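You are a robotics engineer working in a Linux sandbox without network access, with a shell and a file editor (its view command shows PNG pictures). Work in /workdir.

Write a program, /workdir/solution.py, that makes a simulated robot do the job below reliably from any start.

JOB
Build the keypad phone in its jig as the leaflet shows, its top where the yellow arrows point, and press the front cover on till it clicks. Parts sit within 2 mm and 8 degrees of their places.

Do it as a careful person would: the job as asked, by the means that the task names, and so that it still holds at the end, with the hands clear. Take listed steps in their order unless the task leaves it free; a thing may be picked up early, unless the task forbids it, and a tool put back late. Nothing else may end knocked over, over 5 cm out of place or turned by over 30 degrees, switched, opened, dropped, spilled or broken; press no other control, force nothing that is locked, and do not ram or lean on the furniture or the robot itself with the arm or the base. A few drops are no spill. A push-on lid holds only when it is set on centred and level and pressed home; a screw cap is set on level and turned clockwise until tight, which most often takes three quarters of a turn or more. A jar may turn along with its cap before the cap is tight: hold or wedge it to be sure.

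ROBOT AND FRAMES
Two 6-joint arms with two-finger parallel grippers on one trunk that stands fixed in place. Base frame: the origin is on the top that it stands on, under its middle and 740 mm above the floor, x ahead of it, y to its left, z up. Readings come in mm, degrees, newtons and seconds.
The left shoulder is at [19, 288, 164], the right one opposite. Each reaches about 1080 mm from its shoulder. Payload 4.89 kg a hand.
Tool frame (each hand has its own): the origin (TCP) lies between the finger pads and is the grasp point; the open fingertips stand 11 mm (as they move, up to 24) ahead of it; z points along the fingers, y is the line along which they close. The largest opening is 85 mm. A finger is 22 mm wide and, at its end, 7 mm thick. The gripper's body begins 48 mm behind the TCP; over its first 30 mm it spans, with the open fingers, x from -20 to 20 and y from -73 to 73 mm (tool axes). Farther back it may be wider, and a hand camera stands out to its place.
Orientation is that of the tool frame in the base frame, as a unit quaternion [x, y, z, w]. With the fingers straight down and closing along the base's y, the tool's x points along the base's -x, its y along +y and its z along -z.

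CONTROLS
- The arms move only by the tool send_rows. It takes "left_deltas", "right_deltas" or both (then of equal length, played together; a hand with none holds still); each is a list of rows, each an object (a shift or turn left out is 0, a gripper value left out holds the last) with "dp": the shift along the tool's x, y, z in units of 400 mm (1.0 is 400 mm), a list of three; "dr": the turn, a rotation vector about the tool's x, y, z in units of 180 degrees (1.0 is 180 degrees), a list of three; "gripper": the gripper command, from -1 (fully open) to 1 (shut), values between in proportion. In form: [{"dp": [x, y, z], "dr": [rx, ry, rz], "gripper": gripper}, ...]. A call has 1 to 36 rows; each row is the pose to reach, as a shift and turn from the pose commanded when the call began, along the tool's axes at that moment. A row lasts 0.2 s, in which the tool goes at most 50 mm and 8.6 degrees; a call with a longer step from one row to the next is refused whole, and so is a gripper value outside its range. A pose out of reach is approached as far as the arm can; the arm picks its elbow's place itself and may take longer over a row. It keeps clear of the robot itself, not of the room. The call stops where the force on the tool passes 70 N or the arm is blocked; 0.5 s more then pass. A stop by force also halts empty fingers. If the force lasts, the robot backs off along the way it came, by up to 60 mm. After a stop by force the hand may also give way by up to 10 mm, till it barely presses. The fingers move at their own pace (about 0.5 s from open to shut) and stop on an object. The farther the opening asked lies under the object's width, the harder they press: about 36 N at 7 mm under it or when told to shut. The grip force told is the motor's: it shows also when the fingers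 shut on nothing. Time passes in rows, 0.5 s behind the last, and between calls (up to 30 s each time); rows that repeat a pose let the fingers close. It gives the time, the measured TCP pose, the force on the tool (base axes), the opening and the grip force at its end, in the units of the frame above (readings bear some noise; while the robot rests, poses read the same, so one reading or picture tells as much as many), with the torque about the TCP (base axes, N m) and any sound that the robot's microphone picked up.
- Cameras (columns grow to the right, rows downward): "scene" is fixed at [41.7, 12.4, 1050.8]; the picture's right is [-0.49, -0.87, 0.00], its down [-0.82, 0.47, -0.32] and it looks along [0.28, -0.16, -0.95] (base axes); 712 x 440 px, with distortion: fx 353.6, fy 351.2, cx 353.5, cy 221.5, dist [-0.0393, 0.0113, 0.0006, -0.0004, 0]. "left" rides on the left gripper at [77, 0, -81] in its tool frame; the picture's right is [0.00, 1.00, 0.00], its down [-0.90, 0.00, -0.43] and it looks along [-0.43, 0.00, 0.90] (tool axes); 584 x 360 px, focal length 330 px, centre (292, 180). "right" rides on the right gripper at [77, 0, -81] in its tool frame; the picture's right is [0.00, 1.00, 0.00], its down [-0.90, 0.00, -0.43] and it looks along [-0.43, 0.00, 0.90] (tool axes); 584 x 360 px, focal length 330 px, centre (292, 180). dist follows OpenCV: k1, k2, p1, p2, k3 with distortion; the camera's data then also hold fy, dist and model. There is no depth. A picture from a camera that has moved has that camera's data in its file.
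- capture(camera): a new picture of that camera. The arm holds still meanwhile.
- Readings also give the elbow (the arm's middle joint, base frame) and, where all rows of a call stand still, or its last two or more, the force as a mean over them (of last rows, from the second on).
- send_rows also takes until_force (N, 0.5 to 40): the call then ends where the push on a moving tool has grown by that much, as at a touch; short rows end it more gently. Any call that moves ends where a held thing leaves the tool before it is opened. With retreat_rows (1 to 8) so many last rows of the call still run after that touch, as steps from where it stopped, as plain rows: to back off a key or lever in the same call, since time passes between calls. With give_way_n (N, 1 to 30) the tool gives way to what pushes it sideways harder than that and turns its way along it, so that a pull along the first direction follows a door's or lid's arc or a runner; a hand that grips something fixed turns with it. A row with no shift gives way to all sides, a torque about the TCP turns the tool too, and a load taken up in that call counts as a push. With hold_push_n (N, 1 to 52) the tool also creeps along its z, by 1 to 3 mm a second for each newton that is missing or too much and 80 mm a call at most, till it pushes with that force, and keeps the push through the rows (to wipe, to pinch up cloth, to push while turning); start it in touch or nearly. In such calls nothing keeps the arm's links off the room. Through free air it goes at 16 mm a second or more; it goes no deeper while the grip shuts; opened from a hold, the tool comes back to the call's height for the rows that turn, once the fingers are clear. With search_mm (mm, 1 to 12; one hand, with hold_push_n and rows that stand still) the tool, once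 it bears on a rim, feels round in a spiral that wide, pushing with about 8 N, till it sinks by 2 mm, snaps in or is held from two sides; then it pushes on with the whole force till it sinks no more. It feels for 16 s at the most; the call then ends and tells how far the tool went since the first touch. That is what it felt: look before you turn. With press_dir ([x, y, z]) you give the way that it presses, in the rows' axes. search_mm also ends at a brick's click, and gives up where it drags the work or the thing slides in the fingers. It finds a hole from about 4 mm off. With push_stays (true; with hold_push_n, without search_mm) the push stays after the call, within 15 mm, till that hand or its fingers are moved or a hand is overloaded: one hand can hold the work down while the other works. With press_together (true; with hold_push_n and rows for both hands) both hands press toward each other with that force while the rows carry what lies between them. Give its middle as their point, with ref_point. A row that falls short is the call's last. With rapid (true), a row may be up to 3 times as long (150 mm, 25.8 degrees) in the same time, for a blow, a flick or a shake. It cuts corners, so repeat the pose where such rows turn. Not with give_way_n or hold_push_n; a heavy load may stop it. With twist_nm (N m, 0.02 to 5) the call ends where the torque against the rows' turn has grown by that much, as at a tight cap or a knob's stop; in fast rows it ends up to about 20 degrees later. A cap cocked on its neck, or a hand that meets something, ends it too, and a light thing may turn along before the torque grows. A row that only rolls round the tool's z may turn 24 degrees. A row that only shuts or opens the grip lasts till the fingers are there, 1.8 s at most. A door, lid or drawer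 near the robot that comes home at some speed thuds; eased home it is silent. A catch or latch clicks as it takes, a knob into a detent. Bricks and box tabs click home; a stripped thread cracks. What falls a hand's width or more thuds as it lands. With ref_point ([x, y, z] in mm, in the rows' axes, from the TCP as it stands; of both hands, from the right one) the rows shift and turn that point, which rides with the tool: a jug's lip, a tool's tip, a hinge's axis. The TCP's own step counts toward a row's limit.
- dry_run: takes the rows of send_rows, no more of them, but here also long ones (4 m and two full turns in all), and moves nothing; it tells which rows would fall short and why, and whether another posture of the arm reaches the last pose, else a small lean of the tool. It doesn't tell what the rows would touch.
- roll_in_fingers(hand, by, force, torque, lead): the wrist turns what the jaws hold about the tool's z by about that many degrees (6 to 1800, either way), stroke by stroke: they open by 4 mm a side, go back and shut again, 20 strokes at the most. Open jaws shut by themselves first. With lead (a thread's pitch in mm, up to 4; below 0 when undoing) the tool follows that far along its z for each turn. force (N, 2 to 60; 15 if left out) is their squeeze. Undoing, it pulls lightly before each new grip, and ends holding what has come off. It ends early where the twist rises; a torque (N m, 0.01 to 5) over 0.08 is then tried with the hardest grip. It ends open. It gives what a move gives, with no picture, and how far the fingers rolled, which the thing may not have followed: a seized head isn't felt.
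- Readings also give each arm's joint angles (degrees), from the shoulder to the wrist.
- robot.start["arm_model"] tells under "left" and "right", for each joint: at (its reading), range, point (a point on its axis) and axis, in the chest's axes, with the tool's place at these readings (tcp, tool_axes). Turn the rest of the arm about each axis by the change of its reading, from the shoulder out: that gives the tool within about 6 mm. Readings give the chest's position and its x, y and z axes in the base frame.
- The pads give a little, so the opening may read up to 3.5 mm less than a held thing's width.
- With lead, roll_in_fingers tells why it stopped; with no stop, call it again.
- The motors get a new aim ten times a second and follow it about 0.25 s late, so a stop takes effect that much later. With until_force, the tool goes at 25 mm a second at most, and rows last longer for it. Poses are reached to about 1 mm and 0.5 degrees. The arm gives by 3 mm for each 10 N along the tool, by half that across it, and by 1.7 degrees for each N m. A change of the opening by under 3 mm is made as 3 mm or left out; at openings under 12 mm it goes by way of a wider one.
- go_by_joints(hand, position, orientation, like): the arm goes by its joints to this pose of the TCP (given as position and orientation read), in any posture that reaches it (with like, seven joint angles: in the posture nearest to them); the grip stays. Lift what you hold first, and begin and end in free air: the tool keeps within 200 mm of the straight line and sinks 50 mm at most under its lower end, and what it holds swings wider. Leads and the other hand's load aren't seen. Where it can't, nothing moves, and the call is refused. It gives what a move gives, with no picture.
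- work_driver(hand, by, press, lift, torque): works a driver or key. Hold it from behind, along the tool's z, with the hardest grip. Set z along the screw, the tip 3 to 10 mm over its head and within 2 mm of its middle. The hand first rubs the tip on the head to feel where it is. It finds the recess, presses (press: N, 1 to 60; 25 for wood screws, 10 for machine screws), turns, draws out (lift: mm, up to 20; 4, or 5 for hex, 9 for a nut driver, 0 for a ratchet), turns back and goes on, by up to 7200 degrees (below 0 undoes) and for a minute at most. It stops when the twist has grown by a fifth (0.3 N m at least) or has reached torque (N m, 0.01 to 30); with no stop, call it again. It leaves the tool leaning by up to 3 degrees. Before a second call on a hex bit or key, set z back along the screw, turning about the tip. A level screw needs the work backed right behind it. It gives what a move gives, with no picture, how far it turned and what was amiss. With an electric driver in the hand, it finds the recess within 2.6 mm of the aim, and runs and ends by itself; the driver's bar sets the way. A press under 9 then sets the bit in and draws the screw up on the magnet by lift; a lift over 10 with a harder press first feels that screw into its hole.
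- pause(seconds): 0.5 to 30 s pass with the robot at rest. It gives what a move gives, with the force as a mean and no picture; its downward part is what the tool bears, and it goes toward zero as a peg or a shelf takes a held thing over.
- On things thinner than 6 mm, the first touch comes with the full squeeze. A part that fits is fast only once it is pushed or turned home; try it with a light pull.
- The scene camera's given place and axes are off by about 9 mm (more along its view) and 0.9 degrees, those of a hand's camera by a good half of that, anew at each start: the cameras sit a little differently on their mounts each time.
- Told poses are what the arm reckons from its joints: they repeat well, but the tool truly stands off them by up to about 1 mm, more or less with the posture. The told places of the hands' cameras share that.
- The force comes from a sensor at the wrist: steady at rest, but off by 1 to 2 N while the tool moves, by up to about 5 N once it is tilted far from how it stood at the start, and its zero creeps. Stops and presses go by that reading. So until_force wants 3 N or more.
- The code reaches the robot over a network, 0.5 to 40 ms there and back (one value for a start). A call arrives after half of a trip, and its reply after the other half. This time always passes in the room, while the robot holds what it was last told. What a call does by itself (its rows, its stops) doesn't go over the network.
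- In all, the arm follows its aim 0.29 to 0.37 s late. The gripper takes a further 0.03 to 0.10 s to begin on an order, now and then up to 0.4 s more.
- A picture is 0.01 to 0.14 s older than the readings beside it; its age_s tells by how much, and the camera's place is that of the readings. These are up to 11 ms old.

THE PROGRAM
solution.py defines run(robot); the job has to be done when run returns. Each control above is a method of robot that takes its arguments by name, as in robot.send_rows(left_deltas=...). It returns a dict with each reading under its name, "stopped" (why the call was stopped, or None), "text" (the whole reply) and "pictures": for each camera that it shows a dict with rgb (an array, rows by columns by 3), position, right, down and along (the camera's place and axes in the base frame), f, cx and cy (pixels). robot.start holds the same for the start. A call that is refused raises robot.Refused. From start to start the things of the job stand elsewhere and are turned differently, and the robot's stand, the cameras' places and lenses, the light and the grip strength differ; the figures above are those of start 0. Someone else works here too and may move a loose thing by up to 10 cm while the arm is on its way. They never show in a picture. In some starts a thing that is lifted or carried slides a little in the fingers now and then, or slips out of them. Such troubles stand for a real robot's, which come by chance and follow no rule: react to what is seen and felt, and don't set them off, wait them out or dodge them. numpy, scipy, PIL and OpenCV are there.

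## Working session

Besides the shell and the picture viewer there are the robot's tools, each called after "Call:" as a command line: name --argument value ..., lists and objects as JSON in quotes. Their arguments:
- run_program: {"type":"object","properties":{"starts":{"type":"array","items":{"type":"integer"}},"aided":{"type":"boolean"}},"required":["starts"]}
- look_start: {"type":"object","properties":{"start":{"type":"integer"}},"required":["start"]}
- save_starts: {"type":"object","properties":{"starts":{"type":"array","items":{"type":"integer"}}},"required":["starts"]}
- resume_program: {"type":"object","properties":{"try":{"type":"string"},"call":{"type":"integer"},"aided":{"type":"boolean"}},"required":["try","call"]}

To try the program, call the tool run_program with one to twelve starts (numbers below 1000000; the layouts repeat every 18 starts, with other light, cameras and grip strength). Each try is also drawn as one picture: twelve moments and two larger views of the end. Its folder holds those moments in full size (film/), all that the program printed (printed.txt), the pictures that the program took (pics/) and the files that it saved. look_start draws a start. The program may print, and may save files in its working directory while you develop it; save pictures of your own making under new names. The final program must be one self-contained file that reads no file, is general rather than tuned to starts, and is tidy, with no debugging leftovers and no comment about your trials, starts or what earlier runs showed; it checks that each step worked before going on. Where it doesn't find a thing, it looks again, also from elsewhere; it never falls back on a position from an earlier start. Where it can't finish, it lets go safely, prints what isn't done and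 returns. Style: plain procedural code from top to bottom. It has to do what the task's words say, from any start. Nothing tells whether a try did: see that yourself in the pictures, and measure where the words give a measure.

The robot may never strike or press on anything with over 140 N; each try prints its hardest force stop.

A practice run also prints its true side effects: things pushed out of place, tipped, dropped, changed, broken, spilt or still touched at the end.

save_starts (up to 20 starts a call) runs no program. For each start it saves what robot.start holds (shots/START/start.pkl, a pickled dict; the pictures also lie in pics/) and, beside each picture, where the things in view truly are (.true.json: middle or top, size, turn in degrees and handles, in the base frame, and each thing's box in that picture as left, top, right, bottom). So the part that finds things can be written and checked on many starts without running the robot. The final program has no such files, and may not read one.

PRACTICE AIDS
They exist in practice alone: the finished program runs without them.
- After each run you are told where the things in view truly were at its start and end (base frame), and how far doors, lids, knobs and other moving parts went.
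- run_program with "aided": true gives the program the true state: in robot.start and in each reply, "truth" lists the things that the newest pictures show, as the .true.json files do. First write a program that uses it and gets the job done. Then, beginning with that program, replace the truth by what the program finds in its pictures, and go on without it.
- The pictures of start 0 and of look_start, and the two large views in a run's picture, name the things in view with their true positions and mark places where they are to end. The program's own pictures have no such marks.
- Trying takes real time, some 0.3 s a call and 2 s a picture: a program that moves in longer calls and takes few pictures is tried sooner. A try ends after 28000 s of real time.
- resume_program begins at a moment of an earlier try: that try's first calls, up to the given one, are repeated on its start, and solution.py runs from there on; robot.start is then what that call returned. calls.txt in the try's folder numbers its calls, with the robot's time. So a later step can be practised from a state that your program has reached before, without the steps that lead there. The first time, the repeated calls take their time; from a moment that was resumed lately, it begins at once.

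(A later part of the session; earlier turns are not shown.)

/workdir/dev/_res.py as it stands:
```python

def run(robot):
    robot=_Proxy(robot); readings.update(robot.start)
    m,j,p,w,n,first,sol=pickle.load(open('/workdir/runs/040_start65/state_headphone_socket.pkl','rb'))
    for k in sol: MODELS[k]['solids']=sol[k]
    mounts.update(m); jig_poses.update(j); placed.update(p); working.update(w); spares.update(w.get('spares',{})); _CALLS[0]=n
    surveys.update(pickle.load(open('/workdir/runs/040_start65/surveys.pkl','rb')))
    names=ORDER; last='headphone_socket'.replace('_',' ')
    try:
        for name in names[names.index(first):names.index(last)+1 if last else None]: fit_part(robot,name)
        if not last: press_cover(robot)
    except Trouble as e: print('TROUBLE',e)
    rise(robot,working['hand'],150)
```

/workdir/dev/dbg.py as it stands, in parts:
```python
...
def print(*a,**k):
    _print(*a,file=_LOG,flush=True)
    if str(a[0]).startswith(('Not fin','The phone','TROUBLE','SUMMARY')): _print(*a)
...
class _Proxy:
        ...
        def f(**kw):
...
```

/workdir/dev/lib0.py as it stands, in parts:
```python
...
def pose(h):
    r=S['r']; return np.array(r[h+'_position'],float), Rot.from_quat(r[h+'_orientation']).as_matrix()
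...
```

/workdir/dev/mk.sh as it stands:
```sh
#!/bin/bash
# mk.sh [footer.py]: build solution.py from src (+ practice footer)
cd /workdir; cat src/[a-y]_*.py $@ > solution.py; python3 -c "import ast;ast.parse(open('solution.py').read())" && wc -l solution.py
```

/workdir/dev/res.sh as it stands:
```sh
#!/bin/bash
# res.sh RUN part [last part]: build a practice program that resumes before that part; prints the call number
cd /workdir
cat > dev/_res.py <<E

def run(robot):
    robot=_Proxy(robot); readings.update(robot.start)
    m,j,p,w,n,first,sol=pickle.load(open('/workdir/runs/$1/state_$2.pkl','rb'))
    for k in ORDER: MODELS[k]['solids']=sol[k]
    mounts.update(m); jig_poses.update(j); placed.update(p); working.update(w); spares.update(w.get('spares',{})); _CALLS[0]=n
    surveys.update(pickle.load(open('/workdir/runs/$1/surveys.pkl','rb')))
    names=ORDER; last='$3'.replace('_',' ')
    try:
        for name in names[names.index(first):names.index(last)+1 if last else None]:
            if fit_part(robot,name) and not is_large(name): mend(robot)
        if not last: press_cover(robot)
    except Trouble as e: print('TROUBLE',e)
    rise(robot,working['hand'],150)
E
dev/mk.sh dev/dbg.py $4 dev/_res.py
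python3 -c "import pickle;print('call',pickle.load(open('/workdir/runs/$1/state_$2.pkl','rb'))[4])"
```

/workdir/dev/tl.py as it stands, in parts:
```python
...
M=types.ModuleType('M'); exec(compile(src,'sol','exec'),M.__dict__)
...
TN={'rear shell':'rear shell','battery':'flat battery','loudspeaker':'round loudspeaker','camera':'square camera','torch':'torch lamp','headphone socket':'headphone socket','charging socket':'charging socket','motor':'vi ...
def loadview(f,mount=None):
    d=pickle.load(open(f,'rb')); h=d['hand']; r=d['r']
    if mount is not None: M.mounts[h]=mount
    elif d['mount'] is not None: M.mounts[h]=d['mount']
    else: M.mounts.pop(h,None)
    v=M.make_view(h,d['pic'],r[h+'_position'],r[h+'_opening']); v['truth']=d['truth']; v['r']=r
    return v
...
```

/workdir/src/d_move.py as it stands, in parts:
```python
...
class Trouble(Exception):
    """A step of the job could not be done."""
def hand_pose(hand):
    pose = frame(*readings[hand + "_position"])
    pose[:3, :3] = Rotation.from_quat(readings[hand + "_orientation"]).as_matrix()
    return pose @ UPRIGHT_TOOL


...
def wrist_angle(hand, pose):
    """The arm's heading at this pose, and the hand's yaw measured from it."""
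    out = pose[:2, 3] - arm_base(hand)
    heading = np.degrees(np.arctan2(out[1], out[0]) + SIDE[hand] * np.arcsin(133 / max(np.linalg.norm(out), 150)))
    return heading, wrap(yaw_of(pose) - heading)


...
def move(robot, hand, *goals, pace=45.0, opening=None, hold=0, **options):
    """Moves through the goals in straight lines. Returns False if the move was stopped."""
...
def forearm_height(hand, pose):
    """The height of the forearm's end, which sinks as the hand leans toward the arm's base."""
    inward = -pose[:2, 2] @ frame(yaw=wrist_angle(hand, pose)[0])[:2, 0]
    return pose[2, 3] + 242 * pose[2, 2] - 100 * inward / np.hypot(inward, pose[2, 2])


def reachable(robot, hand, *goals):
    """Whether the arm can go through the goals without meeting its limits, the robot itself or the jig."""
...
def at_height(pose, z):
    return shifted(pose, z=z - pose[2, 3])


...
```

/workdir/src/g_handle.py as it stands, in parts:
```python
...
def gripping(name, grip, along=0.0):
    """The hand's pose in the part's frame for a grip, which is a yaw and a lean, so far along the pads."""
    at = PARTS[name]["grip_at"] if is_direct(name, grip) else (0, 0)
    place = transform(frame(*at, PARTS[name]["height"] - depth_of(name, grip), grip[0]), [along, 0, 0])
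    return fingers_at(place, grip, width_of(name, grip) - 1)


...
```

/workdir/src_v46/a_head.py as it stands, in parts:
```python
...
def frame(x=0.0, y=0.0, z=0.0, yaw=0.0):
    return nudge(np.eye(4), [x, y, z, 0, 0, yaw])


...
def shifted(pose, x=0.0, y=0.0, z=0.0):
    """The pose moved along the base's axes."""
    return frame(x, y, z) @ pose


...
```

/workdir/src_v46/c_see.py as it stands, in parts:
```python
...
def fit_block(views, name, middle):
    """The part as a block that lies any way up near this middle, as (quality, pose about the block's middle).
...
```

Call:
run_program --starts '[70,63,65,54,60]' --aided true

```text
start 70: the program ran to its end; ended at 2720 s after 2445 calls; force stops 0; side effects: none; picture: runs/051_start70/film.png
truly, at the start (base frame, mm): rear shell middle [266.0, 57.0, 19.0], turned -91.0 degrees; flat battery middle [239.0, 228.0, 16.0], turned -91.0 degrees; round loudspeaker middle [304.0, 252.0, 16.0], turned -91.0 degrees; square camera middle [303.0, 207.0, 16.0], turned -91.0 degrees; torch lamp middle [361.0, 101.0, 16.0], turned -91.0 degrees; headphone socket middle [362.0, 151.0, 16.0], turned -91.0 degrees; charging socket middle [363.0, 201.0, 16.0], turned -91.0 degrees; vibration motor middle [364.0, 251.0, 16.0], turned -91.0 degrees; main board middle [267.0, 137.0, 14.0], turned -91.0 degrees; display middle [198.0, -315.0, 15.0], turned -98.0 degrees; call key strip middle [189.0, -376.0, 16.0], turned -98.0 degrees; number keypad middle [272.0, -326.0, 16.0], turned -98.0 degrees; front cover middle [245.0, -241.0, 10.0], turned -98.0 degrees; leaflet middle [581.0, 8.0, 133.0], turned -80.0 degrees; parts board middle [255.0, -305.0, 7.0], turned -98.0 degrees; parts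 board middle [292.0, 147.0, 7.0], turned -91.0 degrees
truly, at the end (base frame, mm): rear shell middle [322.0, -100.0, 28.0], turned -90.0 degrees; main board middle [322.0, -100.0, 31.0], turned -90.0 degrees; display middle [345.0, -101.0, 32.0], turned -90.0 degrees; call key strip middle [311.0, -101.0, 34.0], turned -90.0 degrees; number keypad middle [283.0, -100.0, 34.0], turned -90.0 degrees; front cover middle [322.0, -100.0, 31.0], turned -90.0 degrees; parts board middle [255.0, -305.0, 7.0], turned -98.0 degrees; leaflet middle [581.0, 8.0, 133.0], turned -80.0 degrees; parts board middle [292.0, 147.0, 7.0], turned -91.0 degrees
The phone is built and its cover has clicked home.

start 63: the program ran to its end; ended at 6882 s after 6300 calls; force stops 0; side effects: none; picture: runs/051_start63/film.png
truly, at the start (base frame, mm): rear shell middle [95.0, 121.0, 19.0], turned -87.0 degrees; flat battery middle [56.0, 290.0, 16.0], turned -87.0 degrees; torch lamp middle [187.0, 171.0, 16.0], turned -87.0 degrees; headphone socket middle [185.0, 221.0, 16.0], turned -87.0 degrees; charging socket middle [182.0, 271.0, 16.0], turned -87.0 degrees; main board middle [91.0, 201.0, 14.0], turned -87.0 degrees; display middle [141.0, -218.0, 15.0], turned -87.0 degrees; call key strip middle [145.0, -279.0, 16.0], turned -87.0 degrees; number keypad middle [216.0, -213.0, 16.0], turned -87.0 degrees; front cover middle [171.0, -136.0, 10.0], turned -87.0 degrees; leaflet middle [479.0, 104.0, 133.0], turned -84.0 degrees; parts board middle [195.0, -196.0, 7.0], turned -87.0 degrees
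truly, at the end (base frame, mm): rear shell middle [222.0, 0.0, 28.0], turned -90.0 degrees; main board middle [222.0, 0.0, 31.0], turned -90.0 degrees; display middle [244.0, -1.0, 32.0], turned -90.0 degrees; call key strip middle [145.0, -279.0, 16.0], turned -87.0 degrees; number keypad middle [216.0, -213.0, 16.0], turned -87.0 degrees; front cover middle [171.0, -136.0, 10.0], turned -87.0 degrees; parts board middle [195.0, -196.0, 7.0], turned -87.0 degrees; leaflet middle [479.0, 104.0, 133.0], turned -84.0 degrees; parts board middle [115.0, 213.0, 7.0], turned -87.0 degrees
Not finished: the earpiece could not be seated. Still to be fitted: ['earpiece', 'call key strip', 'keypad', 'front cover']

start 65: the program ran to its end; ended at 2785 s after 2346 calls; force stops 0; side effects: none; picture: runs/051_start65/film.png
truly, at the start (base frame, mm): rear shell middle [262.0, 169.0, 19.0], turned -87.0 degrees; flat battery middle [222.0, 337.0, 16.0], turned -87.0 degrees; round loudspeaker middle [286.0, 366.0, 16.0], turned -87.0 degrees; torch lamp middle [354.0, 219.0, 16.0], turned -87.0 degrees; headphone socket middle [351.0, 269.0, 16.0], turned -87.0 degrees; main board middle [257.0, 249.0, 14.0], turned -87.0 degrees; display middle [275.0, -267.0, 15.0], turned -88.0 degrees; earpiece middle [352.0, -327.0, 15.0], turned -88.0 degrees; call key strip middle [277.0, -329.0, 16.0], turned -88.0 degrees; number keypad middle [350.0, -265.0, 16.0], turned -88.0 degrees; front cover middle [377.0, -167.0, 10.0], turned 118.0 degrees; leaflet middle [592.0, -65.0, 133.0], turned -80.0 degrees; parts board middle [329.0, -247.0, 7.0], turned -88.0 degrees
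truly, at the end (base frame, mm): rear shell middle [322.0, 0.0, 28.0], turned -90.0 degrees; main board middle [323.0, 0.0, 31.0], turned -90.0 degrees; display middle [346.0, 0.0, 32.0], turned -90.0 degrees; call key strip middle [313.0, 0.0, 34.0], turned -90.0 degrees; number keypad middle [285.0, -1.0, 34.0], turned -90.0 degrees; front cover middle [322.0, 0.0, 31.0], turned -89.0 degrees; leaflet middle [592.0, -65.0, 133.0], turned -80.0 degrees; parts board middle [329.0, -247.0, 7.0], turned -88.0 degrees; parts board middle [282.0, 260.0, 7.0], turned -87.0 degrees
The phone is built and its cover has clicked home.

start 54: the program ran to its end; ended at 2915 s after 3371 calls; force stops 0; side effects: none; picture: runs/051_start54/film.png
truly, at the start (base frame, mm): rear shell middle [263.0, 45.0, 19.0], turned -83.0 degrees; flat battery middle [213.0, 211.0, 16.0], turned -83.0 degrees; round loudspeaker middle [274.0, 243.0, 16.0], turned -83.0 degrees; main board middle [254.0, 125.0, 14.0], turned -83.0 degrees; display middle [245.0, -350.0, 15.0], turned -94.0 degrees; call key strip middle [241.0, -411.0, 16.0], turned -94.0 degrees; number keypad middle [320.0, -355.0, 16.0], turned -94.0 degrees; front cover middle [285.0, -272.0, 10.0], turned -94.0 degrees; leaflet middle [590.0, -148.0, 133.0], turned -89.0 degrees; parts board middle [277.0, 138.0, 7.0], turned -83.0 degrees; parts board middle [301.0, -335.0, 7.0], turned -94.0 degrees
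truly, at the end (base frame, mm): rear shell middle [322.0, -100.0, 28.0], turned -90.0 degrees; main board middle [322.0, -100.0, 31.0], turned -90.0 degrees; display middle [345.0, -100.0, 32.0], turned -90.0 degrees; call key strip middle [312.0, -100.0, 34.0], turned -90.0 degrees; number keypad middle [284.0, -100.0, 34.0], turned -90.0 degrees; front cover middle [322.0, -100.0, 31.0], turned -90.0 degrees; leaflet middle [590.0, -148.0, 133.0], turned -89.0 degrees; parts board middle [301.0, -335.0, 7.0], turned -94.0 degrees; parts board middle [277.0, 138.0, 7.0], turned -83.0 degrees
The phone is built and its cover has clicked home.

start 60: the program ran to its end; ended at 4596 s after 3595 calls; force stops 0; side effects: none; picture: runs/051_start60/film.png
truly, at the start (base frame, mm): rear shell middle [195.0, 9.0, 19.0], turned -87.0 degrees; flat battery middle [155.0, 177.0, 16.0], turned -87.0 degrees; round loudspeaker middle [219.0, 205.0, 16.0], turned -87.0 degrees; square camera middle [221.0, 160.0, 16.0], turned -87.0 degrees; torch lamp middle [287.0, 59.0, 16.0], turned -87.0 degrees; headphone socket middle [284.0, 109.0, 16.0], turned -87.0 degrees; charging socket middle [282.0, 159.0, 16.0], turned -87.0 degrees; vibration motor middle [279.0, 209.0, 16.0], turned -87.0 degrees; main board middle [190.0, 88.0, 14.0], turned -87.0 degrees; display middle [262.0, -353.0, 15.0], turned -72.0 degrees; earpiece middle [352.0, -390.0, 15.0], turned -72.0 degrees; call key strip middle [281.0, -412.0, 16.0], turned -72.0 degrees; number keypad middle [334.0, -330.0, 16.0], turned -72.0 degrees; front cover middle [253.0, -253.0, 10.0], turned -107.0 degrees; leaflet middle [583.0, -147.0, 133.0], turned -95.0 degrees; parts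 board middle [309.0, -319.0, 7.0], turned -72.0 degrees
truly, at the end (base frame, mm): rear shell middle [322.0, -100.0, 28.0], turned -90.0 degrees; main board middle [323.0, -99.0, 31.0], turned -90.0 degrees; display middle [346.0, -100.0, 32.0], turned -90.0 degrees; call key strip middle [312.0, -100.0, 34.0], turned -90.0 degrees; number keypad middle [284.0, -100.0, 34.0], turned -90.0 degrees; front cover middle [322.0, -100.0, 31.0], turned -90.0 degrees; parts board middle [309.0, -319.0, 7.0], turned -72.0 degrees; leaflet middle [583.0, -147.0, 133.0], turned -95.0 degrees; parts board middle [215.0, 100.0, 7.0], turned -87.0 degrees
The phone is built and its cover has clicked home.
```

```bash
cd /workdir; python3 dev/st.py 'runs/051*' | cut -c1-2500
```

```text
051_start54 OK | battery: G dropt4 h2.32 h0.22 | loudspeaker: G dropt15 G NOPICK G15) aside G | camera: G dropt16 G aside G | torch: G dropt6 G DROP NOPICK u3 around survey u2 CHG u4 T0.81f T0.25f T0.36b T0.40s G aside u1 T0.75f TIP u1 T0.83b TIP u1 T0.71b TIP G | headphone socket: G dropt20 h2.17 h0.17 | charging socket: G dropt11 G aside G | motor: G dropt10 h2.17 h-0.13 | display: G dropt167 u1 around survey CHG u4 Tnone Tnone Tnone Tnone survey around around around around survey CHG u4 Tnone Tnone Tnone Tnone survey around around around around survey CHG u4 Tnone T0.35b Tnone T0.24b survey CHG u4 T0.87b T0.31b T0.21b T0.23f G aside u1 T0.85b TIP G | earpiece: G dropt180 u3 around survey u3 CHG u4 T0.80b Tnone T0.17b T0.21s G aside u1 T0.70b TIP G | call key strip: G dropt31 G h1.29 h1.29 h-0.21 | keypad: G dropt5 G | front cover: G c1.35 c1.65 c0.45
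051_start60 OK | battery: G dropt173 u1 around survey u3 CHG u4 T0.25b T0.85b T0.27s T0.36f G aside u1 T0.84b TIP G | loudspeaker: G dropt27 u1 around G aside G h1.27 h1.57 h0.17 | camera: G dropt90 u1 around survey CHG u4 T0.86f T0.52b T0.31s T0.16b G15) DROP u1 T0.23b around survey CHG u4 T0.94b T0.30b T0.23s T0.31s G aside u1 T0.95b TIP u1 T0.90s TIP u1 T0.96b TIP u1 T0.91f TIP u1 T0.96b TIP u1 T0.90s TIP u1 T0.95b TIP u1 T0.89s TIP u1 T0.93b TIP u1 T0.91f TIP u1 T0.96b TIP u1 T0.91f TIP u1 T0.96b TIP u1 T0.90s TIP u1 T0.96b TIP u1 T0.90f TIP u1 T0.96b TIP G | torch: G dropt0 G aside G | headphone socket: G dropt168 u1 around survey u3 CHG u4 T0.82b T0.36s T0.24f T0.25b G aside u1 T0.91b TIP G | charging socket: G dropt20 G30) aside G | motor: G dropt15 h2.17 h0.07 | display: G dropt0 G | earpiece: G dropt180 u1 around survey u3 CHG u4 T0.83b T0.34b T0.46b T0.28b G aside u1 T0.69b DROP TIP G | call key strip: G dropt0 G | keypad: G dropt49 u2 around survey CHG u4 T0.65s T0.20s T0.24b T0.22f G NOPICK u1 T0.67f G15) aside G | front cover: G aside G c1.35 c1.55 DROP c0.05
051_start63 FAIL Not finished: the earpiece could not be seated. Still to be fitted: | battery: G-15) aside G dropt15 G aside G | loudspeaker: STOP G60) aside G DROP dropt0 u1 around G aside G | camera: u1 survey survey around around around survey survey around around around survey CHG u4 T0.17s T0.20s T0.09f T0.82s G aside u1 T0.87f TIP G DROP dropt90 u1 around survey CHG u4 T0.87s T0.22s T0.15f T0.38b G aside u1 T0.84f TIP G | torch: G dropt21 G NOPICK G45) aside G | headphone socket: G dropt165 u2 around survey u2 CHG u4 T0.81b T0.42s T0.26f T0.22b G15) aside u1 T0.83b TIP G | charging socket: G DROP dropt0 u3 around survey G | motor: G aside G DROP dropt180 u2 around survey CHG u4 T0.37s T0.17b T0.88b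 T0.38f G aside u1 T0.86b TIP G | display: G dropt8 G DROP G aside G | earpiece: G dropt90 u2 around survey u3 CHG u4 T0.64f T0.35s T0.31s T0.33b G DROP u1 T0.28f u3 around survey u3 CHG u4 T0.41s T0.34b Tnone Tnone survey u3 around u3 around u1 around u3 around survey u3 CHG u4 T0.41s T0.32b Tnone Tnone survey u3 around u3 around around u3 around survey u3 CHG u4 T0.20s T0.68b T0.27s T0.30f G30) NOPICK u1 T0.70b G NOPICK u1 T0.71b G-30) NOPICK u1 T0.69b G60) NOPICK DRAG u1 T0.70b G-15) NOPICK u1 T0.70b G30) NOPICK u1 T0.70b G60) NOPICK u1 T0.69b G-30) NOPICK DRAG u1 T0.69b G-30) NOPICK u1 T0.70b G30) DROP NOPICK u1 T0.69b G60) NOPICK u1 T0.70b G-30) NOPICK DRAG u1 T0.70b G15) NOPICK u1 T0.70b G-30) NOPICK u1 T0.70b G15) NOPICK u1 T0.69b G60) NOPICK DRAG G60) NOPICK u3 around survey u3 CHG u4 T0.56s T0.33b T0.48f T0.26f G aside u1 T0.44s around survey CHG u4 T0.23f T0.28s T0.25b T0.23s survey u6 around u3 around around u1 around survey CHG u4 T0.24f T0.24b T0.20f T0.21f survey u3 around G45) NOPICK u4 around survey u3 CHG u4 T0.38s T0.60f T0.68f T0.62f G-15) NOPICK u1 T0.68f G15) NOPICK u1 T0.67f G-15) NOPICK DRAG u1 T0.67f G30) NOPICK u1 T0.67f G-30) NOPICK u1 T0.68f G60) NOPICK u1 T0.69f G-30) NOPICK DRAG u1 T0.69f G-30) NOPICK u1 T0.68f G30) NOPICK u1 T0.68f G45) NOPICK u1 T0.67f G-30) NOPICK DRAG u1 T0.69f G15) NOPICK u1 T0.67f G60) DROP NOPICK u1 T0.68f G30) NOPICK u1 T0.69f G-30) NOPICK DRAG u1 T0.67f G-30) NOPICK u1 T0.69f G45) NOPICK u1 T0.66f G15) NOPICK u1 T0.67f G-30) NOPICK DRAG u1 T0.69f
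051_start65 OK | battery: G dropt6 G DROP NOPICK G NOPICK | loudspeaker: G dropt180 u1 around survey CHG u4 T0.87b T0.30b T0.24s T0.44f G aside u1 T0.92b TIP G | camera: G dropt15 G30) aside G | torch: G dropt89 u3 around survey u2 CHG u4 T0.81f T0.28b T0.63s T0.03f G aside u1 T0.72f TIP G | headphone socket: G dropt90 u3 around survey u2 CHG u4 T0.70f T0.21f T0.29f T0.22b G aside u1 T0.87f TIP G | charging socket: G dropt14 h2.47 h-0.03 | motor: G dropt17 G15) aside G | display: G dropt0 G | earpiece: G dropt0 u1 around G | call key strip: G dropt3 G | keypad: G dropt163 u1 around survey CHG u4 T0.62b T0.30f T0.15f T0.17b G aside u1 T0.60b TIP G | front cover: G c1.45 c1.35 c1.45 DROP c0.25
051_start70 OK | battery: G DROP dropt15 G aside G | loudspeaker: G dropt180 u1 around survey CHG u4 T0.78b T0.30b T0.18s T0.53s G aside u1 T0.91b DROP TIP u1 T0.90b TIP G | camera: G dropt159 u1 around survey CHG u4 T0.75b T0.27f T0.32s T0.16b G aside u1 T0.92b TIP G | torch: G dropt18 G DROP NOPICK G30) aside G | headphone socket: G dropt0 h2.07 h1.17 h1.57 h0.17 | charging socket: G dropt0 | motor: G aside G dropt11 h2.07 h-0.03 | display: G dropt0 u1 around G aside G | earpiece: G dropt0 G | call key strip: G45) aside G dropt51 u4 around survey CHG u4 T0.60s T0.30s T0.20f T0.40b G NOPICK G15) NOPICK u1 around G-30) aside G h1.59 h1.59 h1.39 h1.39 h-0.11 | keypad: G dropt2 G | front cover: G c1.45 c1.45 c1.45 DROP c0.15
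```

```bash
cd /workdir; awk '/----------- loudspeaker/{f=1} /----------- camera/{f=0} f' runs/051_start63/log.txt | grep -v 'best_fit\|overview' | cut -c1-220 | head -16; echo; awk '/----------- display/{f=1} /----------- earp/{f=0} f' runs/051_start54/log.txt | grep  'DROPP\|changed_pl\|examine_topp' | cut -c1-200 | head -30; echo;  awk '/----------- earpiece/{f=1} f' runs/051_start63/log.txt | grep  'DROPP\|changed_pl\|examine_topp\|grasp\|straddle\|drag\|!\|reach_for\|feel_top\|set_down' | cut -c1-200 | head -64
```

```text
[330] ----------- loudspeaker
[333 v68] look_at_support <0.03 0.29 22.00 | 0.2 t0.0> 
[358 v69] examine loudspeaker guess <119.71 317.70 13.00 | 3.4 t0.0> -> <119.59 318.17 13.18 | 3.6 t0.0>  TRUE [120.0, 318.0, 16.0] 3 t0 z[13.0, 18.0]
      ! call 478 {'stopped': "stopped in row 10 (right hand): the arm was blocked (arm near the robot's b"} ([131.2 296.5  81.1]) [[-1.2, -1.1, -0.1]]
[686 v75] reach_for (0, 60) 
[691 v75] feel_top loudspeaker -0.08 F [2.2, -4.8, -1.3] TRUE [120.0, 318.0, 16.0] 3 t0 z[13.0, 18.0] 
      refine: hand-frame shift [-0.   -0.16] yaw -7.9 q 0.92
      ! call 695 {'right hand out of reach, approached as far as the arm can': "row 2 (row 2: the arm would meet the robot's body; short by 4.0 mm and 1.0 "} ([135.2 318.3  45.8]) [[4.6, -7.8, 0.5]]
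      ! call 697 {'right hand out of reach, approached as far as the arm can': "row 1 (row 1: the arm would meet the robot's body; short by 4.0 mm and 2.0 "} ([135.5 318.1  40.7]) [[4.6, -7.9, 0.5]]
      ! call 698 {'right hand out of reach, approached as far as the arm can': "row 1 (row 1: the arm would meet the robot's body; short by 4.0 mm and 1.0 "} ([135.5 318.1  40.7]) [[4.6, -8.1, 0.3]]
      ! call 699 {'right hand out of reach, approached as far as the arm can': "row 1 (row 1: the arm would meet the robot's body; short by 4.0 mm and 2.0 "} ([135.5 318.1  40.7]) [[4.4, -8.0, 0.5]]
      ! call 700 {'right hand out of reach, approached as far as the arm can': "row 1 (row 1: the arm would meet the robot's body; short by 4.0 mm and 2.0 "} ([135.5 318.1  40.7]) [[4.7, -8.0, 0.4]]
      ! call 701 {'right hand out of reach, approached as far as the arm can': "row 1 (row 1: the arm would meet the robot's body; short by 4.0 mm and 2.0 "} ([135.5 318.   40.7]) [[4.4, -8.2, 0.2]]
      ! call 702 {'right hand out of reach, approached as far as the arm can': "row 1 (row 1: the arm would meet the robot's body; short by 5.0 mm and 2.0 "} ([135.5 318.   40.7]) [[4.5, -8.3, 0.3]]
      ! call 703 {'right hand out of reach, approached as far as the arm can': "row 1 (row 1: the arm would meet the robot's body; short by 4.0 mm and 1.0 "} ([135.5 318.5  40.8]) [[5.4, -8.8, -2.7]]
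      ! call 704 {'right hand out of reach, approached as far as the arm can': "row 1 (row 1: the arm would meet the robot's body; short by 3.0 mm and 1.0 "} ([134.9 317.9  41.4]) [[6.0, -8.1, -4.0]]

      DROPPED lean 2  TRUE [333.0, -173.0, 6.0] 179 t167 z[0.0, 12.0]
[1464 v320] changed_places [[208.0, -472.0, 33.0], [232.0, -499.0, 12.0], [370.0, -486.0, 24.0], [184.0, -499.0, 12.0]] TRUE [333.0, -173.0, 6.0] 179 t167 z[0.0, 12.0]  TRUE [333.0, -173.0, 6.0] 179 t
[1622 v328] examine_toppled [ 208.36 -472.43   32.7 ] -> (0.00, None, None) 
[1654 v328] examine_toppled [ 232.36 -499.43   11.7 ] -> (0.00, None, None) 
[1686 v328] examine_toppled [ 370.36 -485.93   23.7 ] -> (0.00, None, None) 
[1718 v328] examine_toppled [ 184.36 -499.43   11.7 ] -> (0.00, None, None) 
[1809 v351] changed_places [[208.0, -466.0, 36.0], [190.0, -498.0, 12.0], [226.0, -498.0, 12.0], [366.0, -475.0, 30.0]] TRUE [333.0, -173.0, 6.0] 179 t167 z[0.0, 12.0]  TRUE [333.0, -173.0, 6.0] 179 t
[1968 v360] examine_toppled [ 208.36 -466.43   35.7 ] -> (0.00, None, None) 
[2000 v360] examine_toppled [ 190.36 -497.93   11.7 ] -> (0.00, None, None) 
[2032 v360] examine_toppled [ 226.36 -497.93   11.7 ] -> (0.00, None, None) 
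[2064 v360] examine_toppled [ 365.86 -475.43   29.7 ] -> (0.00, None, None) 
[2155 v383] changed_places [[199.0, -496.0, 12.0], [217.0, -465.0, 36.0], [235.0, -496.0, 12.0], [253.0, -465.0, 36.0]] TRUE [333.0, -173.0, 6.0] 179 t167 z[0.0, 12.0]  TRUE [333.0, -173.0, 6.0] 179 t
[2293 v392] examine_toppled [ 199.36 -496.43   11.7 ] -> (0.00, None, None) 
[2328 v392] examine_toppled [ 217.36 -464.93   35.7 ] -> (0.35, display on its back, <217.31 -454.23 39.30 | 175.8 t5.7>)  TRUE [333.0, -173.0, 6.0] 179 t167 z[0.0, 12.0]
[2360 v394] examine_toppled [ 235.36 -496.43   11.7 ] -> (0.00, None, None) 
[2390 v394] examine_toppled [ 253.36 -464.93   35.7 ] -> (0.24, display on its back, <246.54 -454.49 40.25 | 177.0 t16.8>)  TRUE [333.0, -173.0, 6.0] 179 t167 z[0.0, 12.0]
[2424 v404] changed_places [[331.0, -170.0, 12.0], [216.0, 81.0, 3.0], [195.0, 195.0, 36.0], [216.0, 36.0, 36.0]] TRUE [333.0, -173.0, 6.0] 179 t167 z[0.0, 12.0]  TRUE [333.0, -173.0, 6.0] 179 t167 z[
[2468 v416] examine_toppled [ 331.49 -169.66   12.2 ] -> (0.87, display on its back, <333.36 -172.32 5.59 | 88.9 t13.8>)  TRUE [333.0, -173.0, 6.0] 179 t167 z[0.0, 12.0]
[2481 v420] examine_toppled [215.99  80.84   3.2 ] -> (0.31, display on its back, <232.70 82.28 12.73 | -173.7 t7.5>)  TRUE [333.0, -173.0, 6.0] 179 t167 z[0.0, 12.0]
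[2494 v424] examine_toppled [194.99 194.84  36.2 ] -> (0.21, display on its back, <186.15 206.10 30.03 | -83.3 t9.0>)  TRUE [333.0, -173.0, 6.0] 179 t167 z[0.0, 12.0]
[2507 v428] examine_toppled [215.99  35.84  36.2 ] -> (0.23, display on its front, <219.13 38.81 13.52 | 1.1 t6.7>)  TRUE [333.0, -173.0, 6.0] 179 t167 z[0.0, 12.0]
[2558 v439] examine_toppled [260.84  46.59  14.7 ] -> (0.85, display on its back, <260.91 46.95 13.89 | -91.1 t0.7>)  TRUE [261.0, 47.0, 15.0] 178 t180 z[13.0, 17.0]

[2710 v492] reach_for (0, 0) 
[2713 v492] feel_top earpiece -0.13 F [0.4, -0.2, 0.8] TRUE [220.0, -275.0, 15.0] 3 t0 z[13.0, 17.0] 
[2720 v493] straddle 0 over -0.2 
[2722 v493] grasp True 14.1 
      DROPPED lean 20  TRUE [263.0, -80.0, 9.0] 9 t90 z[5.0, 12.0]
[2807 v514] changed_places [[268.0, -83.0, 6.0], [256.0, -71.0, 24.0], [223.0, -268.0, 6.0], [223.0, -284.0, 9.0]] 
[2852 v527] examine_toppled [267.91 -83.35   6.4 ] -> (0.64, earpiece on its front, <263.81 -80.47 5.23 | -170.3 t0.6>)  TRUE [263.0, -80.0, 9.0] 9 t90 z[5.0, 12.0]
[2865 v531] examine_toppled [255.91 -71.35  24.4 ] -> (0.35, earpiece on its side, <262.99 -77.77 9.49 | 162.3 t22.6>)  TRUE [263.0, -80.0, 9.0] 9 t90 z[5.0, 12.0]
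[2878 v535] examine_toppled [ 222.91 -267.85    6.4 ] -> (0.31, earpiece on its side, <221.20 -275.71 0.23 | -150.6 t18.7>) 
[2891 v539] examine_toppled [ 222.91 -284.35    9.4 ] -> (0.33, earpiece on its back, <219.85 -277.55 8.53 | -177.4 t0.8>) 
[2893 v543] reach_for (90, 0) 
[2896 v543] feel_top earpiece on its front -0.06 F [0.3, 0.2, 1.1] 
[2904 v543] straddle 0 over -0.0 
[2906 v543] grasp True 3.7 
      ! call 2909 {'stopped': 'stopped in row 10 (left hand): the held thing left the tool; the commanded '} ([123.7  87.8  69.8]) [[0.4, 0.3, -0.2]]
[2929 v545] examine_toppled [123.81  87.73  16.5 ] -> (0.28, earpiece on its front, <120.01 83.03 4.99 | -82.7 t26.6>)  TRUE [160.0, 76.0, 7.0] 97 t90 z[0.0, 14.0]
[3040 v568] changed_places [[161.0, 79.0, 27.0], [221.0, -280.0, 15.0], [2.0, 41.0, 9.0], [22.0, 43.0, 33.0]] 
[3114 v580] examine_toppled [161.41  78.65  27.4 ] -> (0.41, earpiece on its side, <159.80 74.97 11.11 | -167.9 t19.6>)  TRUE [160.0, 76.0, 7.0] 97 t90 z[0.0, 14.0]
[3127 v584] examine_toppled [ 221.41 -279.85   15.4 ] -> (0.34, earpiece on its back, <220.17 -277.67 8.82 | -177.0 t0.4>) 
[3155 v588] examine_toppled [ 2.41 41.15  9.4 ] -> (0.00, None, None) 
[3187 v588] examine_toppled [21.91 42.65 33.4 ] -> (0.00, None, None) 
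[3507 v632] changed_places [[161.0, 79.0, 27.0], [220.0, -277.0, 18.0], [10.0, 43.0, 18.0], [26.0, 43.0, 33.0]] 
[3597 v646] examine_toppled [161.41  78.65  27.4 ] -> (0.41, earpiece on its side, <159.90 74.71 10.99 | -170.6 t24.1>)  TRUE [160.0, 76.0, 7.0] 97 t90 z[0.0, 14.0]
[3610 v650] examine_toppled [ 219.91 -276.85   18.4 ] -> (0.32, earpiece on its back, <219.97 -277.53 8.63 | -178.2 t0.9>) 
[3640 v654] examine_toppled [ 9.91 42.65 18.4 ] -> (0.00, None, None) 
[3674 v654] examine_toppled [26.41 42.65 33.4 ] -> (0.00, None, None)  TRUE [160.0, 76.0, 7.0] 97 t90 z[0.0, 14.0]
[3941 v697] changed_places [[143.0, -226.0, 27.0], [227.0, -19.0, 27.0], [151.0, -191.0, 12.0], [134.0, -196.0, 9.0]] 
[3983 v709] examine_toppled [ 143.41 -225.85   27.4 ] -> (0.20, earpiece on its side, <142.98 -231.80 12.04 | -46.6 t15.5>) 
[3996 v713] examine_toppled [227.41 -18.85  27.4 ] -> (0.68, earpiece on its back, <225.31 -13.48 31.04 | 170.1 t2.7>)  TRUE [160.0, 76.0, 7.0] 97 t90 z[0.0, 14.0]
[4009 v717] examine_toppled [ 150.91 -191.35   12.4 ] -> (0.27, earpiece on its side, <153.64 -204.54 7.87 | 73.4 t31.5>) 
[4022 v721] examine_toppled [ 134.41 -195.85    9.4 ] -> (0.30, earpiece on its front, <131.58 -205.37 5.98 | 94.7 t40.8>) 
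[4024 v725] reach_for (20, 30) 
[4027 v725] feel_top earpiece on its back -0.24 F [-0.1, 1.5, 1.6] 
[4035 v725] straddle 2.5 over 1.1 
[4039 v725] grasp False 11.1 
[4062 v728] examine_toppled [225.34 -13.55  32.68] -> (0.70, earpiece on its back, <225.89 -12.47 31.59 | 169.9 t4.1>)  TRUE [160.0, 76.0, 7.0] 97 t90 z[0.0, 14.0]
[4064 v732] reach_for (0, 0) 
[4067 v732] feel_top earpiece on its back -0.55 F [-0.4, 0.6, 0.9] TRUE [160.0, 76.0, 7.0] 97 t90 z[0.0, 14.0] 
[4083 v732] straddle 7 over 1.2 
[4087 v732] grasp False 10.7 
[4106 v734] examine_toppled [225.9  -12.59  33.23] -> (0.71, earpiece on its back, <225.18 -13.32 31.36 | 173.6 t1.0>)  TRUE [160.0, 76.0, 7.0] 97 t90 z[0.0, 14.0]
[4108 v738] reach_for (20, -30) 
[4111 v738] feel_top earpiece on its back -0.54 F [-0.7, -0.8, 0.6] TRUE [160.0, 76.0, 7.0] 97 t90 z[0.0, 14.0] 
[4123 v738] straddle 2.5 over 0.3 
[4127 v738] grasp False 11.8 
[4146 v740] examine_toppled [225.19 -13.35  33.01] -> (0.69, earpiece on its back, <225.79 -12.81 30.67 | -139.7 t1.8>)  TRUE [160.0, 76.0, 7.0] 97 t90 z[0.0, 14.0]
[4148 v744] reach_for (0, 60) 
[4151 v744] feel_top earpiece on its back -0.15 F [-0.3, 3.8, 1.8] TRUE [160.0, 76.0, 7.0] 97 t90 z[0.0, 14.0] 
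[4164 v744] straddle 2.5 over -0.5 
[4168 v744] grasp False 12.6 
[4176 v744] drag turn 0 F [-2.2, -1.3, 3.6] <234.20 -5.30 58.00 | -139.7 t0.4> TRUE [160.0, 76.0, 7.0] 97 t90 z[0.0, 14.0] 
[4195 v746] examine_toppled [225.75 -12.85  32.32] -> (0.70, earpiece on its back, <225.50 -12.90 30.78 | -137.0 t1.3>)  TRUE [160.0, 76.0, 7.0] 97 t90 z[0.0, 14.0]
[4197 v750] reach_for (90, -15) 
[4200 v750] feel_top earpiece on its back -0.03 F [-0.3, -0.8, 1.1] TRUE [160.0, 76.0, 7.0] 97 t90 z[0.0, 14.0] 
[4236 v750] straddle None over 2.8 
[4255 v752] examine_toppled [225.53 -12.92  32.43] -> (0.70, earpiece on its back, <225.33 -13.41 31.78 | 174.2 t3.2>)  TRUE [160.0, 76.0, 7.0] 97 t90 z[0.0, 14.0]
[4257 v756] reach_for (90, 30) 
[4260 v756] feel_top earpiece on its back -1.32 F [-0.2, 3.9, 0.3] TRUE [160.0, 76.0, 7.0] 97 t90 z[0.0, 14.0] 
[4286 v756] straddle None over 3.1 
[4309 v759] examine_toppled [225.37 -13.49  33.43] -> (0.70, earpiece on its back, <226.46 -13.44 31.24 | 172.4 t0.4>)  TRUE [160.0, 76.0, 7.0] 97 t90 z[0.0, 14.0]
[4311 v763] reach_for (90, 60) 
[4314 v763] feel_top earpiece on its back -1.04 F [-0.9, 5.0, -0.4] TRUE [160.0, 76.0, 7.0] 97 t90 z[0.0, 14.0] 
[4336 v763] straddle None over 2.7 
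[4355 v765] examine_toppled [226.46 -13.42  32.89] -> (0.69, earpiece on its back, <225.31 -13.21 31.64 | 171.5 t0.5>)  TRUE [160.0, 76.0, 7.0] 97 t90 z[0.0, 14.0]
```

```bash
cd /workdir; cat > dev/_x.py <<'E'

def fit_part(robot,name,last_pose=None):
    hand='right'; pose=frame(119.6,318.1,13,3.6)
    move(robot,hand,at_height(hand_pose(hand),100),frame(170,220,100,-60))
    for lean in (15,30,38,45,52,60,-30,-45):
        s=''
        for yaw in range(-180,180,15):
            goal=pose@gripping(name,(yaw,lean)); c='.'
            if abs(wrist_angle(hand,goal)[1])>172: c='w'
            elif forearm_height(hand,goal)<120: c='f'
            else:
              for m in (0,3,5,8,12):
                around=[shifted(goal,x,y,z) for z in (0,20) for x in (-m,m) for y in (-m,m)]
                if reachable(robot,hand,shifted(at_height(goal,68),40,-100),at_height(goal,68),goal,*around): c='%x'%m
                else: break
            s+=c
        _print('%4d'%lean,s[:12],s[12:])
    raise Trouble('x')
E
dev/res.sh 051_start63 loudspeaker loudspeaker dev/_x.py
```

```text
1616 solution.py
call 330
```

Call:
resume_program --try "runs/051_start63" --call 330 --aided true

```text
start 63: the program ran to its end; ended at 355 s after 237 calls; force stops 0; side effects: none; picture: runs/052_start63/film.png
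truly, at the start (base frame, mm): rear shell middle [95.0, 121.0, 19.0], turned -87.0 degrees; flat battery middle [56.0, 290.0, 16.0], turned -87.0 degrees; torch lamp middle [187.0, 171.0, 16.0], turned -87.0 degrees; headphone socket middle [185.0, 221.0, 16.0], turned -87.0 degrees; charging socket middle [182.0, 271.0, 16.0], turned -87.0 degrees; main board middle [91.0, 201.0, 14.0], turned -87.0 degrees; display middle [141.0, -218.0, 15.0], turned -87.0 degrees; call key strip middle [145.0, -279.0, 16.0], turned -87.0 degrees; number keypad middle [216.0, -213.0, 16.0], turned -87.0 degrees; front cover middle [171.0, -136.0, 10.0], turned -87.0 degrees; leaflet middle [479.0, 104.0, 133.0], turned -84.0 degrees; parts board middle [195.0, -196.0, 7.0], turned -87.0 degrees
truly, at the end (base frame, mm): rear shell middle [222.0, 0.0, 28.0], turned -90.0 degrees; flat battery middle [208.0, 1.0, 26.0], turned -90.0 degrees; round loudspeaker middle [120.0, 318.0, 16.0], turned -87.0 degrees; square camera middle [122.0, 273.0, 16.0], turned -87.0 degrees; torch lamp middle [187.0, 171.0, 16.0], turned -87.0 degrees; headphone socket middle [185.0, 221.0, 16.0], turned -87.0 degrees; charging socket middle [182.0, 271.0, 16.0], turned -87.0 degrees; vibration motor middle [180.0, 321.0, 16.0], turned -87.0 degrees; main board middle [91.0, 201.0, 14.0], turned -87.0 degrees; display middle [141.0, -218.0, 15.0], turned -87.0 degrees; call key strip middle [145.0, -279.0, 16.0], turned -87.0 degrees; number keypad middle [216.0, -213.0, 16.0], turned -87.0 degrees; front cover middle [171.0, -136.0, 10.0], turned -87.0 degrees; parts board middle [115.0, 213.0, 7.0], turned -87.0 degrees; leaflet middle [479.0, 104.0, 133.0], turned -84.0 degrees; parts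 board middle [195.0, -196.0, 7.0], turned -87.0 degrees
  15 .....w...... ............
  30 .....w0350.. ............
  38 .....w3c83.. ............
  45 .....w5cc5.. ............
  52 ..fffwffc5.. ............
  60 fffffwffff0. ............
 -30 .....w...... ......0880..
 -45 .....w...... ......5cc5..
TROUBLE x
```

```bash
cd /workdir/dev; cat tl.py; ls -t *.py | head -12; cat t40.py
```

```text
# offline helpers
import sys,glob,pickle,time,types
import numpy as np, cv2
np.set_printoptions(precision=2,suppress=True,linewidth=170)
src=''.join(open(f).read() for f in sorted(glob.glob('/workdir/src/[a-y]_*.py')))
M=types.ModuleType('M'); exec(compile(src,'sol','exec'),M.__dict__)
def oldview(f,hand):
    d=pickle.load(open(f,'rb')); r=d['r']
    return M.make_view(hand,d['pic'],r[hand+'_position'],r[hand+'_opening'])
def draw(view,items,sc=2,boxes=(),crop=None):
    im=cv2.resize(np.clip(view['rgb'],0,255).astype(np.uint8)[:,:,::-1],None,fx=sc,fy=sc,interpolation=cv2.INTER_CUBIC).copy()
    cs,_=cv2.findContours(cv2.resize(view['free'],None,fx=sc,fy=sc,interpolation=cv2.INTER_NEAREST),cv2.RETR_LIST,cv2.CHAIN_APPROX_NONE)
    cv2.drawContours(im,cs,-1,(255,0,255),1)
    for model,pose in items:
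        e=M.find_edges(view,model,pose,1.5)
        px=(M.project(view,M.transform(pose,model['points']))+.5)*sc-.5
        for p,s,f,o in zip(px,e['seen'],e['found'],e['offset']):
            if s and abs(p).max()<1e4: cv2.circle(im,tuple(np.round(p).astype(int).tolist()),1,(0,255,0) if f and abs(o)<1 else (0,0,255),-1)
    if crop is not None:
        c=((M.project(view,crop[0])+.5)*sc).astype(int); w=crop[1]
        im=cv2.getRectSubPix(im,(w,w),(float(c[0]),float(c[1])))
    return im[::-1,::-1].copy()
def grid(ims,cols):
    ims=list(ims)
    while len(ims)%cols: ims.append(ims[0]*0)
    return np.vstack([np.hstack(ims[i:i+cols]) for i in range(0,len(ims),cols)])
def ps(T): return np.r_[T[:3,3],M.yaw_of(T),M.tilt_of(T)]
TN={'rear shell':'rear shell','battery':'flat battery','loudspeaker':'round loudspeaker','camera':'square camera','torch':'torch lamp','headphone socket':'headphone socket','charging socket':'charging socket','motor':'vibration motor','main board':'main board','display':'display','earpiece':'earpiece','call key strip':'call key strip','keypad':'number keypad','front cover':'front cover'}
def loadview(f,mount=None):
    d=pickle.load(open(f,'rb')); h=d['hand']; r=d['r']
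    if mount is not None: M.mounts[h]=mount
    elif d['mount'] is not None: M.mounts[h]=d['mount']
    else: M.mounts.pop(h,None)
    v=M.make_view(h,d['pic'],r[h+'_position'],r[h+'_opening']); v['truth']=d['truth']; v['r']=r
    return v
def truths(run):
    T={}
    for f in sorted(glob.glob(run+'/v*.pkl')):
        for t in pickle.load(open(f,'rb'))['truth'] or []: T.setdefault(t['name'],t)
    return T
_res.py
_x.py
dbg.py
steep.py
st.py
drop3.py
t44.py
lump.py
t43.py
t42.py
t41.py
t40.py
# t40.py size cols RUN:vNNN:truthname ... crops
from tl import *
ims=[]
for a in sys.argv[3:]:
    run,n,name=a.split(':'); f=glob.glob(f'/workdir/runs/{run}/v{int(n):03d}_*.pkl')[0]
    v=loadview(f); t=[t for t in v['truth'] if name in t['name']]
    c=np.array(t[0]['centre']) if t else M.footprint(v,20).mean(0).tolist()+[20]
    im=draw(v,[],sc=3,crop=(np.array(c),int(sys.argv[1]))); cv2.putText(im,a[4:],(2,12),0,0.45,(0,255,255),1); ims.append(im)
cv2.imwrite('/tmp/a.png',grid(ims,int(sys.argv[2])))
```

```bash
cd /workdir/dev; cat > t45.py <<'E'
# block-fit cases from logs; t45.py variant
from tl import *
import re,os
def cases():
    for run in sorted(glob.glob('/workdir/runs/04[56]_*')+glob.glob('/workdir/runs/051_*')+glob.glob('/workdir/runs/05[3-9]_*')):
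        if not os.path.exists(run+'/log.txt'): continue
        name=None; seen=set()
        for l in open(run+'/log.txt'):
            if '-----------' in l: name=l.split('----------- ')[1].strip()
            m=re.match(r'\[\d+ v(\d+)\] examine_toppled \[(.*?)\] -> \((\S+), (.*?) on its (\w+)',l)
            if not m: continue
            n=int(m[1]); fs=[]
            for k in range(n,n+4): fs+=glob.glob(f'{run}/v{k:03d}_examine_toppled*')
            mid=np.array(m[2].split(),float); key=(m[4],*np.round(mid/6))
            if key in seen: continue
            seen.add(key)
            yield run,n,fs,m[4],mid,float(m[3])
if __name__=='__main__':
    exec(open(sys.argv[1]).read())
    C=list(cases()); part=int(sys.argv[2]); out=[]
    for run,n,fs,name,mid,old in C[part::2]:
        views=[loadview(f) for f in fs]
        t=[t for v in views for t in v['truth'] if t['name']==TN[name]]
        t=t[0] if t else None
        real=t is not None and np.linalg.norm(np.array(t['centre'][:2])-mid[:2])<22
        t0=time.time(); s,p=fit(views,name,mid)
        err=np.linalg.norm(p[:3,3]-t['centre']) if real else -1
        print(run.split('/')[-1],n,name,'real' if real else 'junk','old %.2f new %.2f err %.1f'%(old,s,err),(mid-t['centre']).round(0) if real else '','%.1fs'%(time.time()-t0),flush=True)
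E
cat > /tmp/fa.py <<'E'
def fit(views,name,mid):
    return max((M.fit_block(views,name,np.r_[mid[:2],z]) for z in (7,18,29)),key=lambda f:f[0])
E
export OMP_NUM_THREADS=1; (python3 t45.py /tmp/fa.py 0 > /tmp/fa0.txt & python3 t45.py /tmp/fa.py 1 > /tmp/fa1.txt; wait); cat /tmp/fa0.txt /tmp/fa1.txt | grep real | awk '{print}' | sort -k3 | awk '{for(i=1;i<=NF;i++) if($i=="new"){s=$(i+1);o=$(i-1);e=$(i+3)}; if (s<0.7||s-o>0.05||o-s>0.05||e>2.5) print}'; cat /tmp/fa?.txt | grep -c real; cat /tmp/fa?.txt | grep junk | awk '{for(i=1;i<=NF;i++) if($i=="new"){s=$(i+1)}; if (s>0.5) print}';  cat /tmp/fa?.txt | grep -c junk
```

```text
051_start70 423 call key strip real old 0.60 new 0.62 err 2.5 [-0.  6.  6.] 3.8s
051_start70 170 camera real old 0.27 new 0.39 err 4.3 [ 11.  10. -25.] 3.8s
051_start60 224 camera real old 0.30 new 0.52 err 0.5 [  1. -14.  16.] 3.6s
046_start70 118 camera real old 0.31 new 0.50 err 0.9 [  7.  10. -22.] 3.5s
051_start63 221 camera real old 0.38 new 0.40 err 5.6 [  7. -12.  17.] 3.4s
046_start63 240 camera real old 0.49 new 0.62 err 19.1 [  6.  11. -22.] 3.5s
051_start60 181 camera real old 0.52 new 0.60 err 18.1 [  7.  12. -20.] 3.8s
046_start70 255 charging socket real old 0.56 new 0.56 err 1.3 [ 1. -0. -0.] 3.4s
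051_start63 531 earpiece real old 0.35 new 0.53 err 2.6 [-7.  9. 15.] 3.3s
051_start63 1034 earpiece real old 0.38 new 0.47 err 0.4 [ -7.  -1. -11.] 3.7s
051_start63 580 earpiece real old 0.41 new 0.56 err 1.6 [ 1.  3. 20.] 3.3s
051_start63 870 earpiece real old 0.44 new 0.44 err 0.7 [-0. -0.  0.] 3.2s
051_start60 591 earpiece real old 0.46 new 0.51 err 21.0 [-9. 14. 20.] 3.7s
051_start63 852 earpiece real old 0.56 new 0.56 err 1.2 [-0. -0.  5.] 3.5s
046_start70 412 earpiece real old 0.62 new 0.74 err 0.6 [ 2. -7. -9.] 3.4s
051_start63 527 earpiece real old 0.64 new 0.64 err 1.1 [ 5. -3. -3.] 3.4s
051_start60 601 earpiece real old 0.69 new 0.69 err 0.8 [-0.  0. -0.] 3.6s
051_start65 280 headphone socket real old 0.21 new 0.23 err 25.8 [-20.  -8.  29.] 3.5s
051_start60 416 headphone socket real old 0.36 new 0.61 err 25.7 [ 12.  15. -25.] 3.7s
051_start63 313 headphone socket real old 0.42 new 0.68 err 18.6 [ 12.   9. -19.] 3.5s
051_start65 276 headphone socket real old 0.70 new 0.75 err 0.9 [-3. -3.  8.] 3.6s
046_start55 419 keypad real old 0.59 new 0.59 err 3.2 [-0.  4.  0.] 3.6s
051_start65 494 keypad real old 0.60 new 0.60 err 3.3 [-1.  5.  0.] 3.7s
051_start65 476 keypad real old 0.62 new 0.64 err 4.8 [1. 2. 1.] 3.6s
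046_start55 405 keypad real old 0.64 new 0.65 err 4.4 [-0.  6. -1.] 3.6s
051_start60 676 keypad real old 0.65 new 0.68 err 6.3 [ 1.  8. 12.] 3.6s
051_start60 695 keypad real old 0.67 new 0.68 err 8.4 [2. 5. 5.] 3.7s
051_start65 110 loudspeaker real old 0.44 new 0.51 err 22.9 [-11. -17.  27.] 3.4s
046_start63 172 loudspeaker real old 0.83 new 0.90 err 2.3 [ 4. -4.  8.] 3.3s
051_start65 200 torch real old 0.28 new 0.31 err 7.0 [ 13.  15. -25.] 3.6s
046_start55 162 torch real old 0.35 new 0.43 err 0.7 [ 14.   8. -24.] 3.6s
051_start54 172 torch real old 0.40 new 0.43 err 7.5 [ -9. -13.  23.] 3.4s
051_start65 204 torch real old 0.63 new 0.67 err 1.1 [ -3. -11.   5.] 3.6s
046_start63 327 torch real old 0.68 new 0.68 err 0.5 [ 1. -0.  0.] 3.6s
78
046_start70 426 earpiece junk old 0.52 new 0.57 err -1.0  3.5s
051_start63 713 earpiece junk old 0.68 new 0.68 err -1.0  3.3s
051_start63 734 earpiece junk old 0.71 new 0.70 err -1.0  3.4s
051_start63 860 earpiece junk old 0.48 new 0.53 err -1.0  3.3s
051_start63 1038 earpiece junk old 0.60 new 0.60 err -1.0  3.3s
051_start63 1046 earpiece junk old 0.62 new 0.62 err -1.0  3.3s
051_start63 1078 earpiece junk old 0.68 new 0.69 err -1.0  3.3s
046_start63 321 torch junk old 0.37 new 0.55 err -1.0  3.5s
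046_start70 420 earpiece junk old 0.64 new 0.63 err -1.0  3.2s
051_start63 728 earpiece junk old 0.70 new 0.69 err -1.0  3.4s
051_start63 1042 earpiece junk old 0.68 new 0.67 err -1.0  3.5s
051_start63 1072 earpiece junk old 0.67 new 0.67 err -1.0  3.3s
051_start63 1097 earpiece junk old 0.68 new 0.68 err -1.0  3.3s
051_start70 110 loudspeaker junk old 0.53 new 0.55 err -1.0  3.6s
97
```

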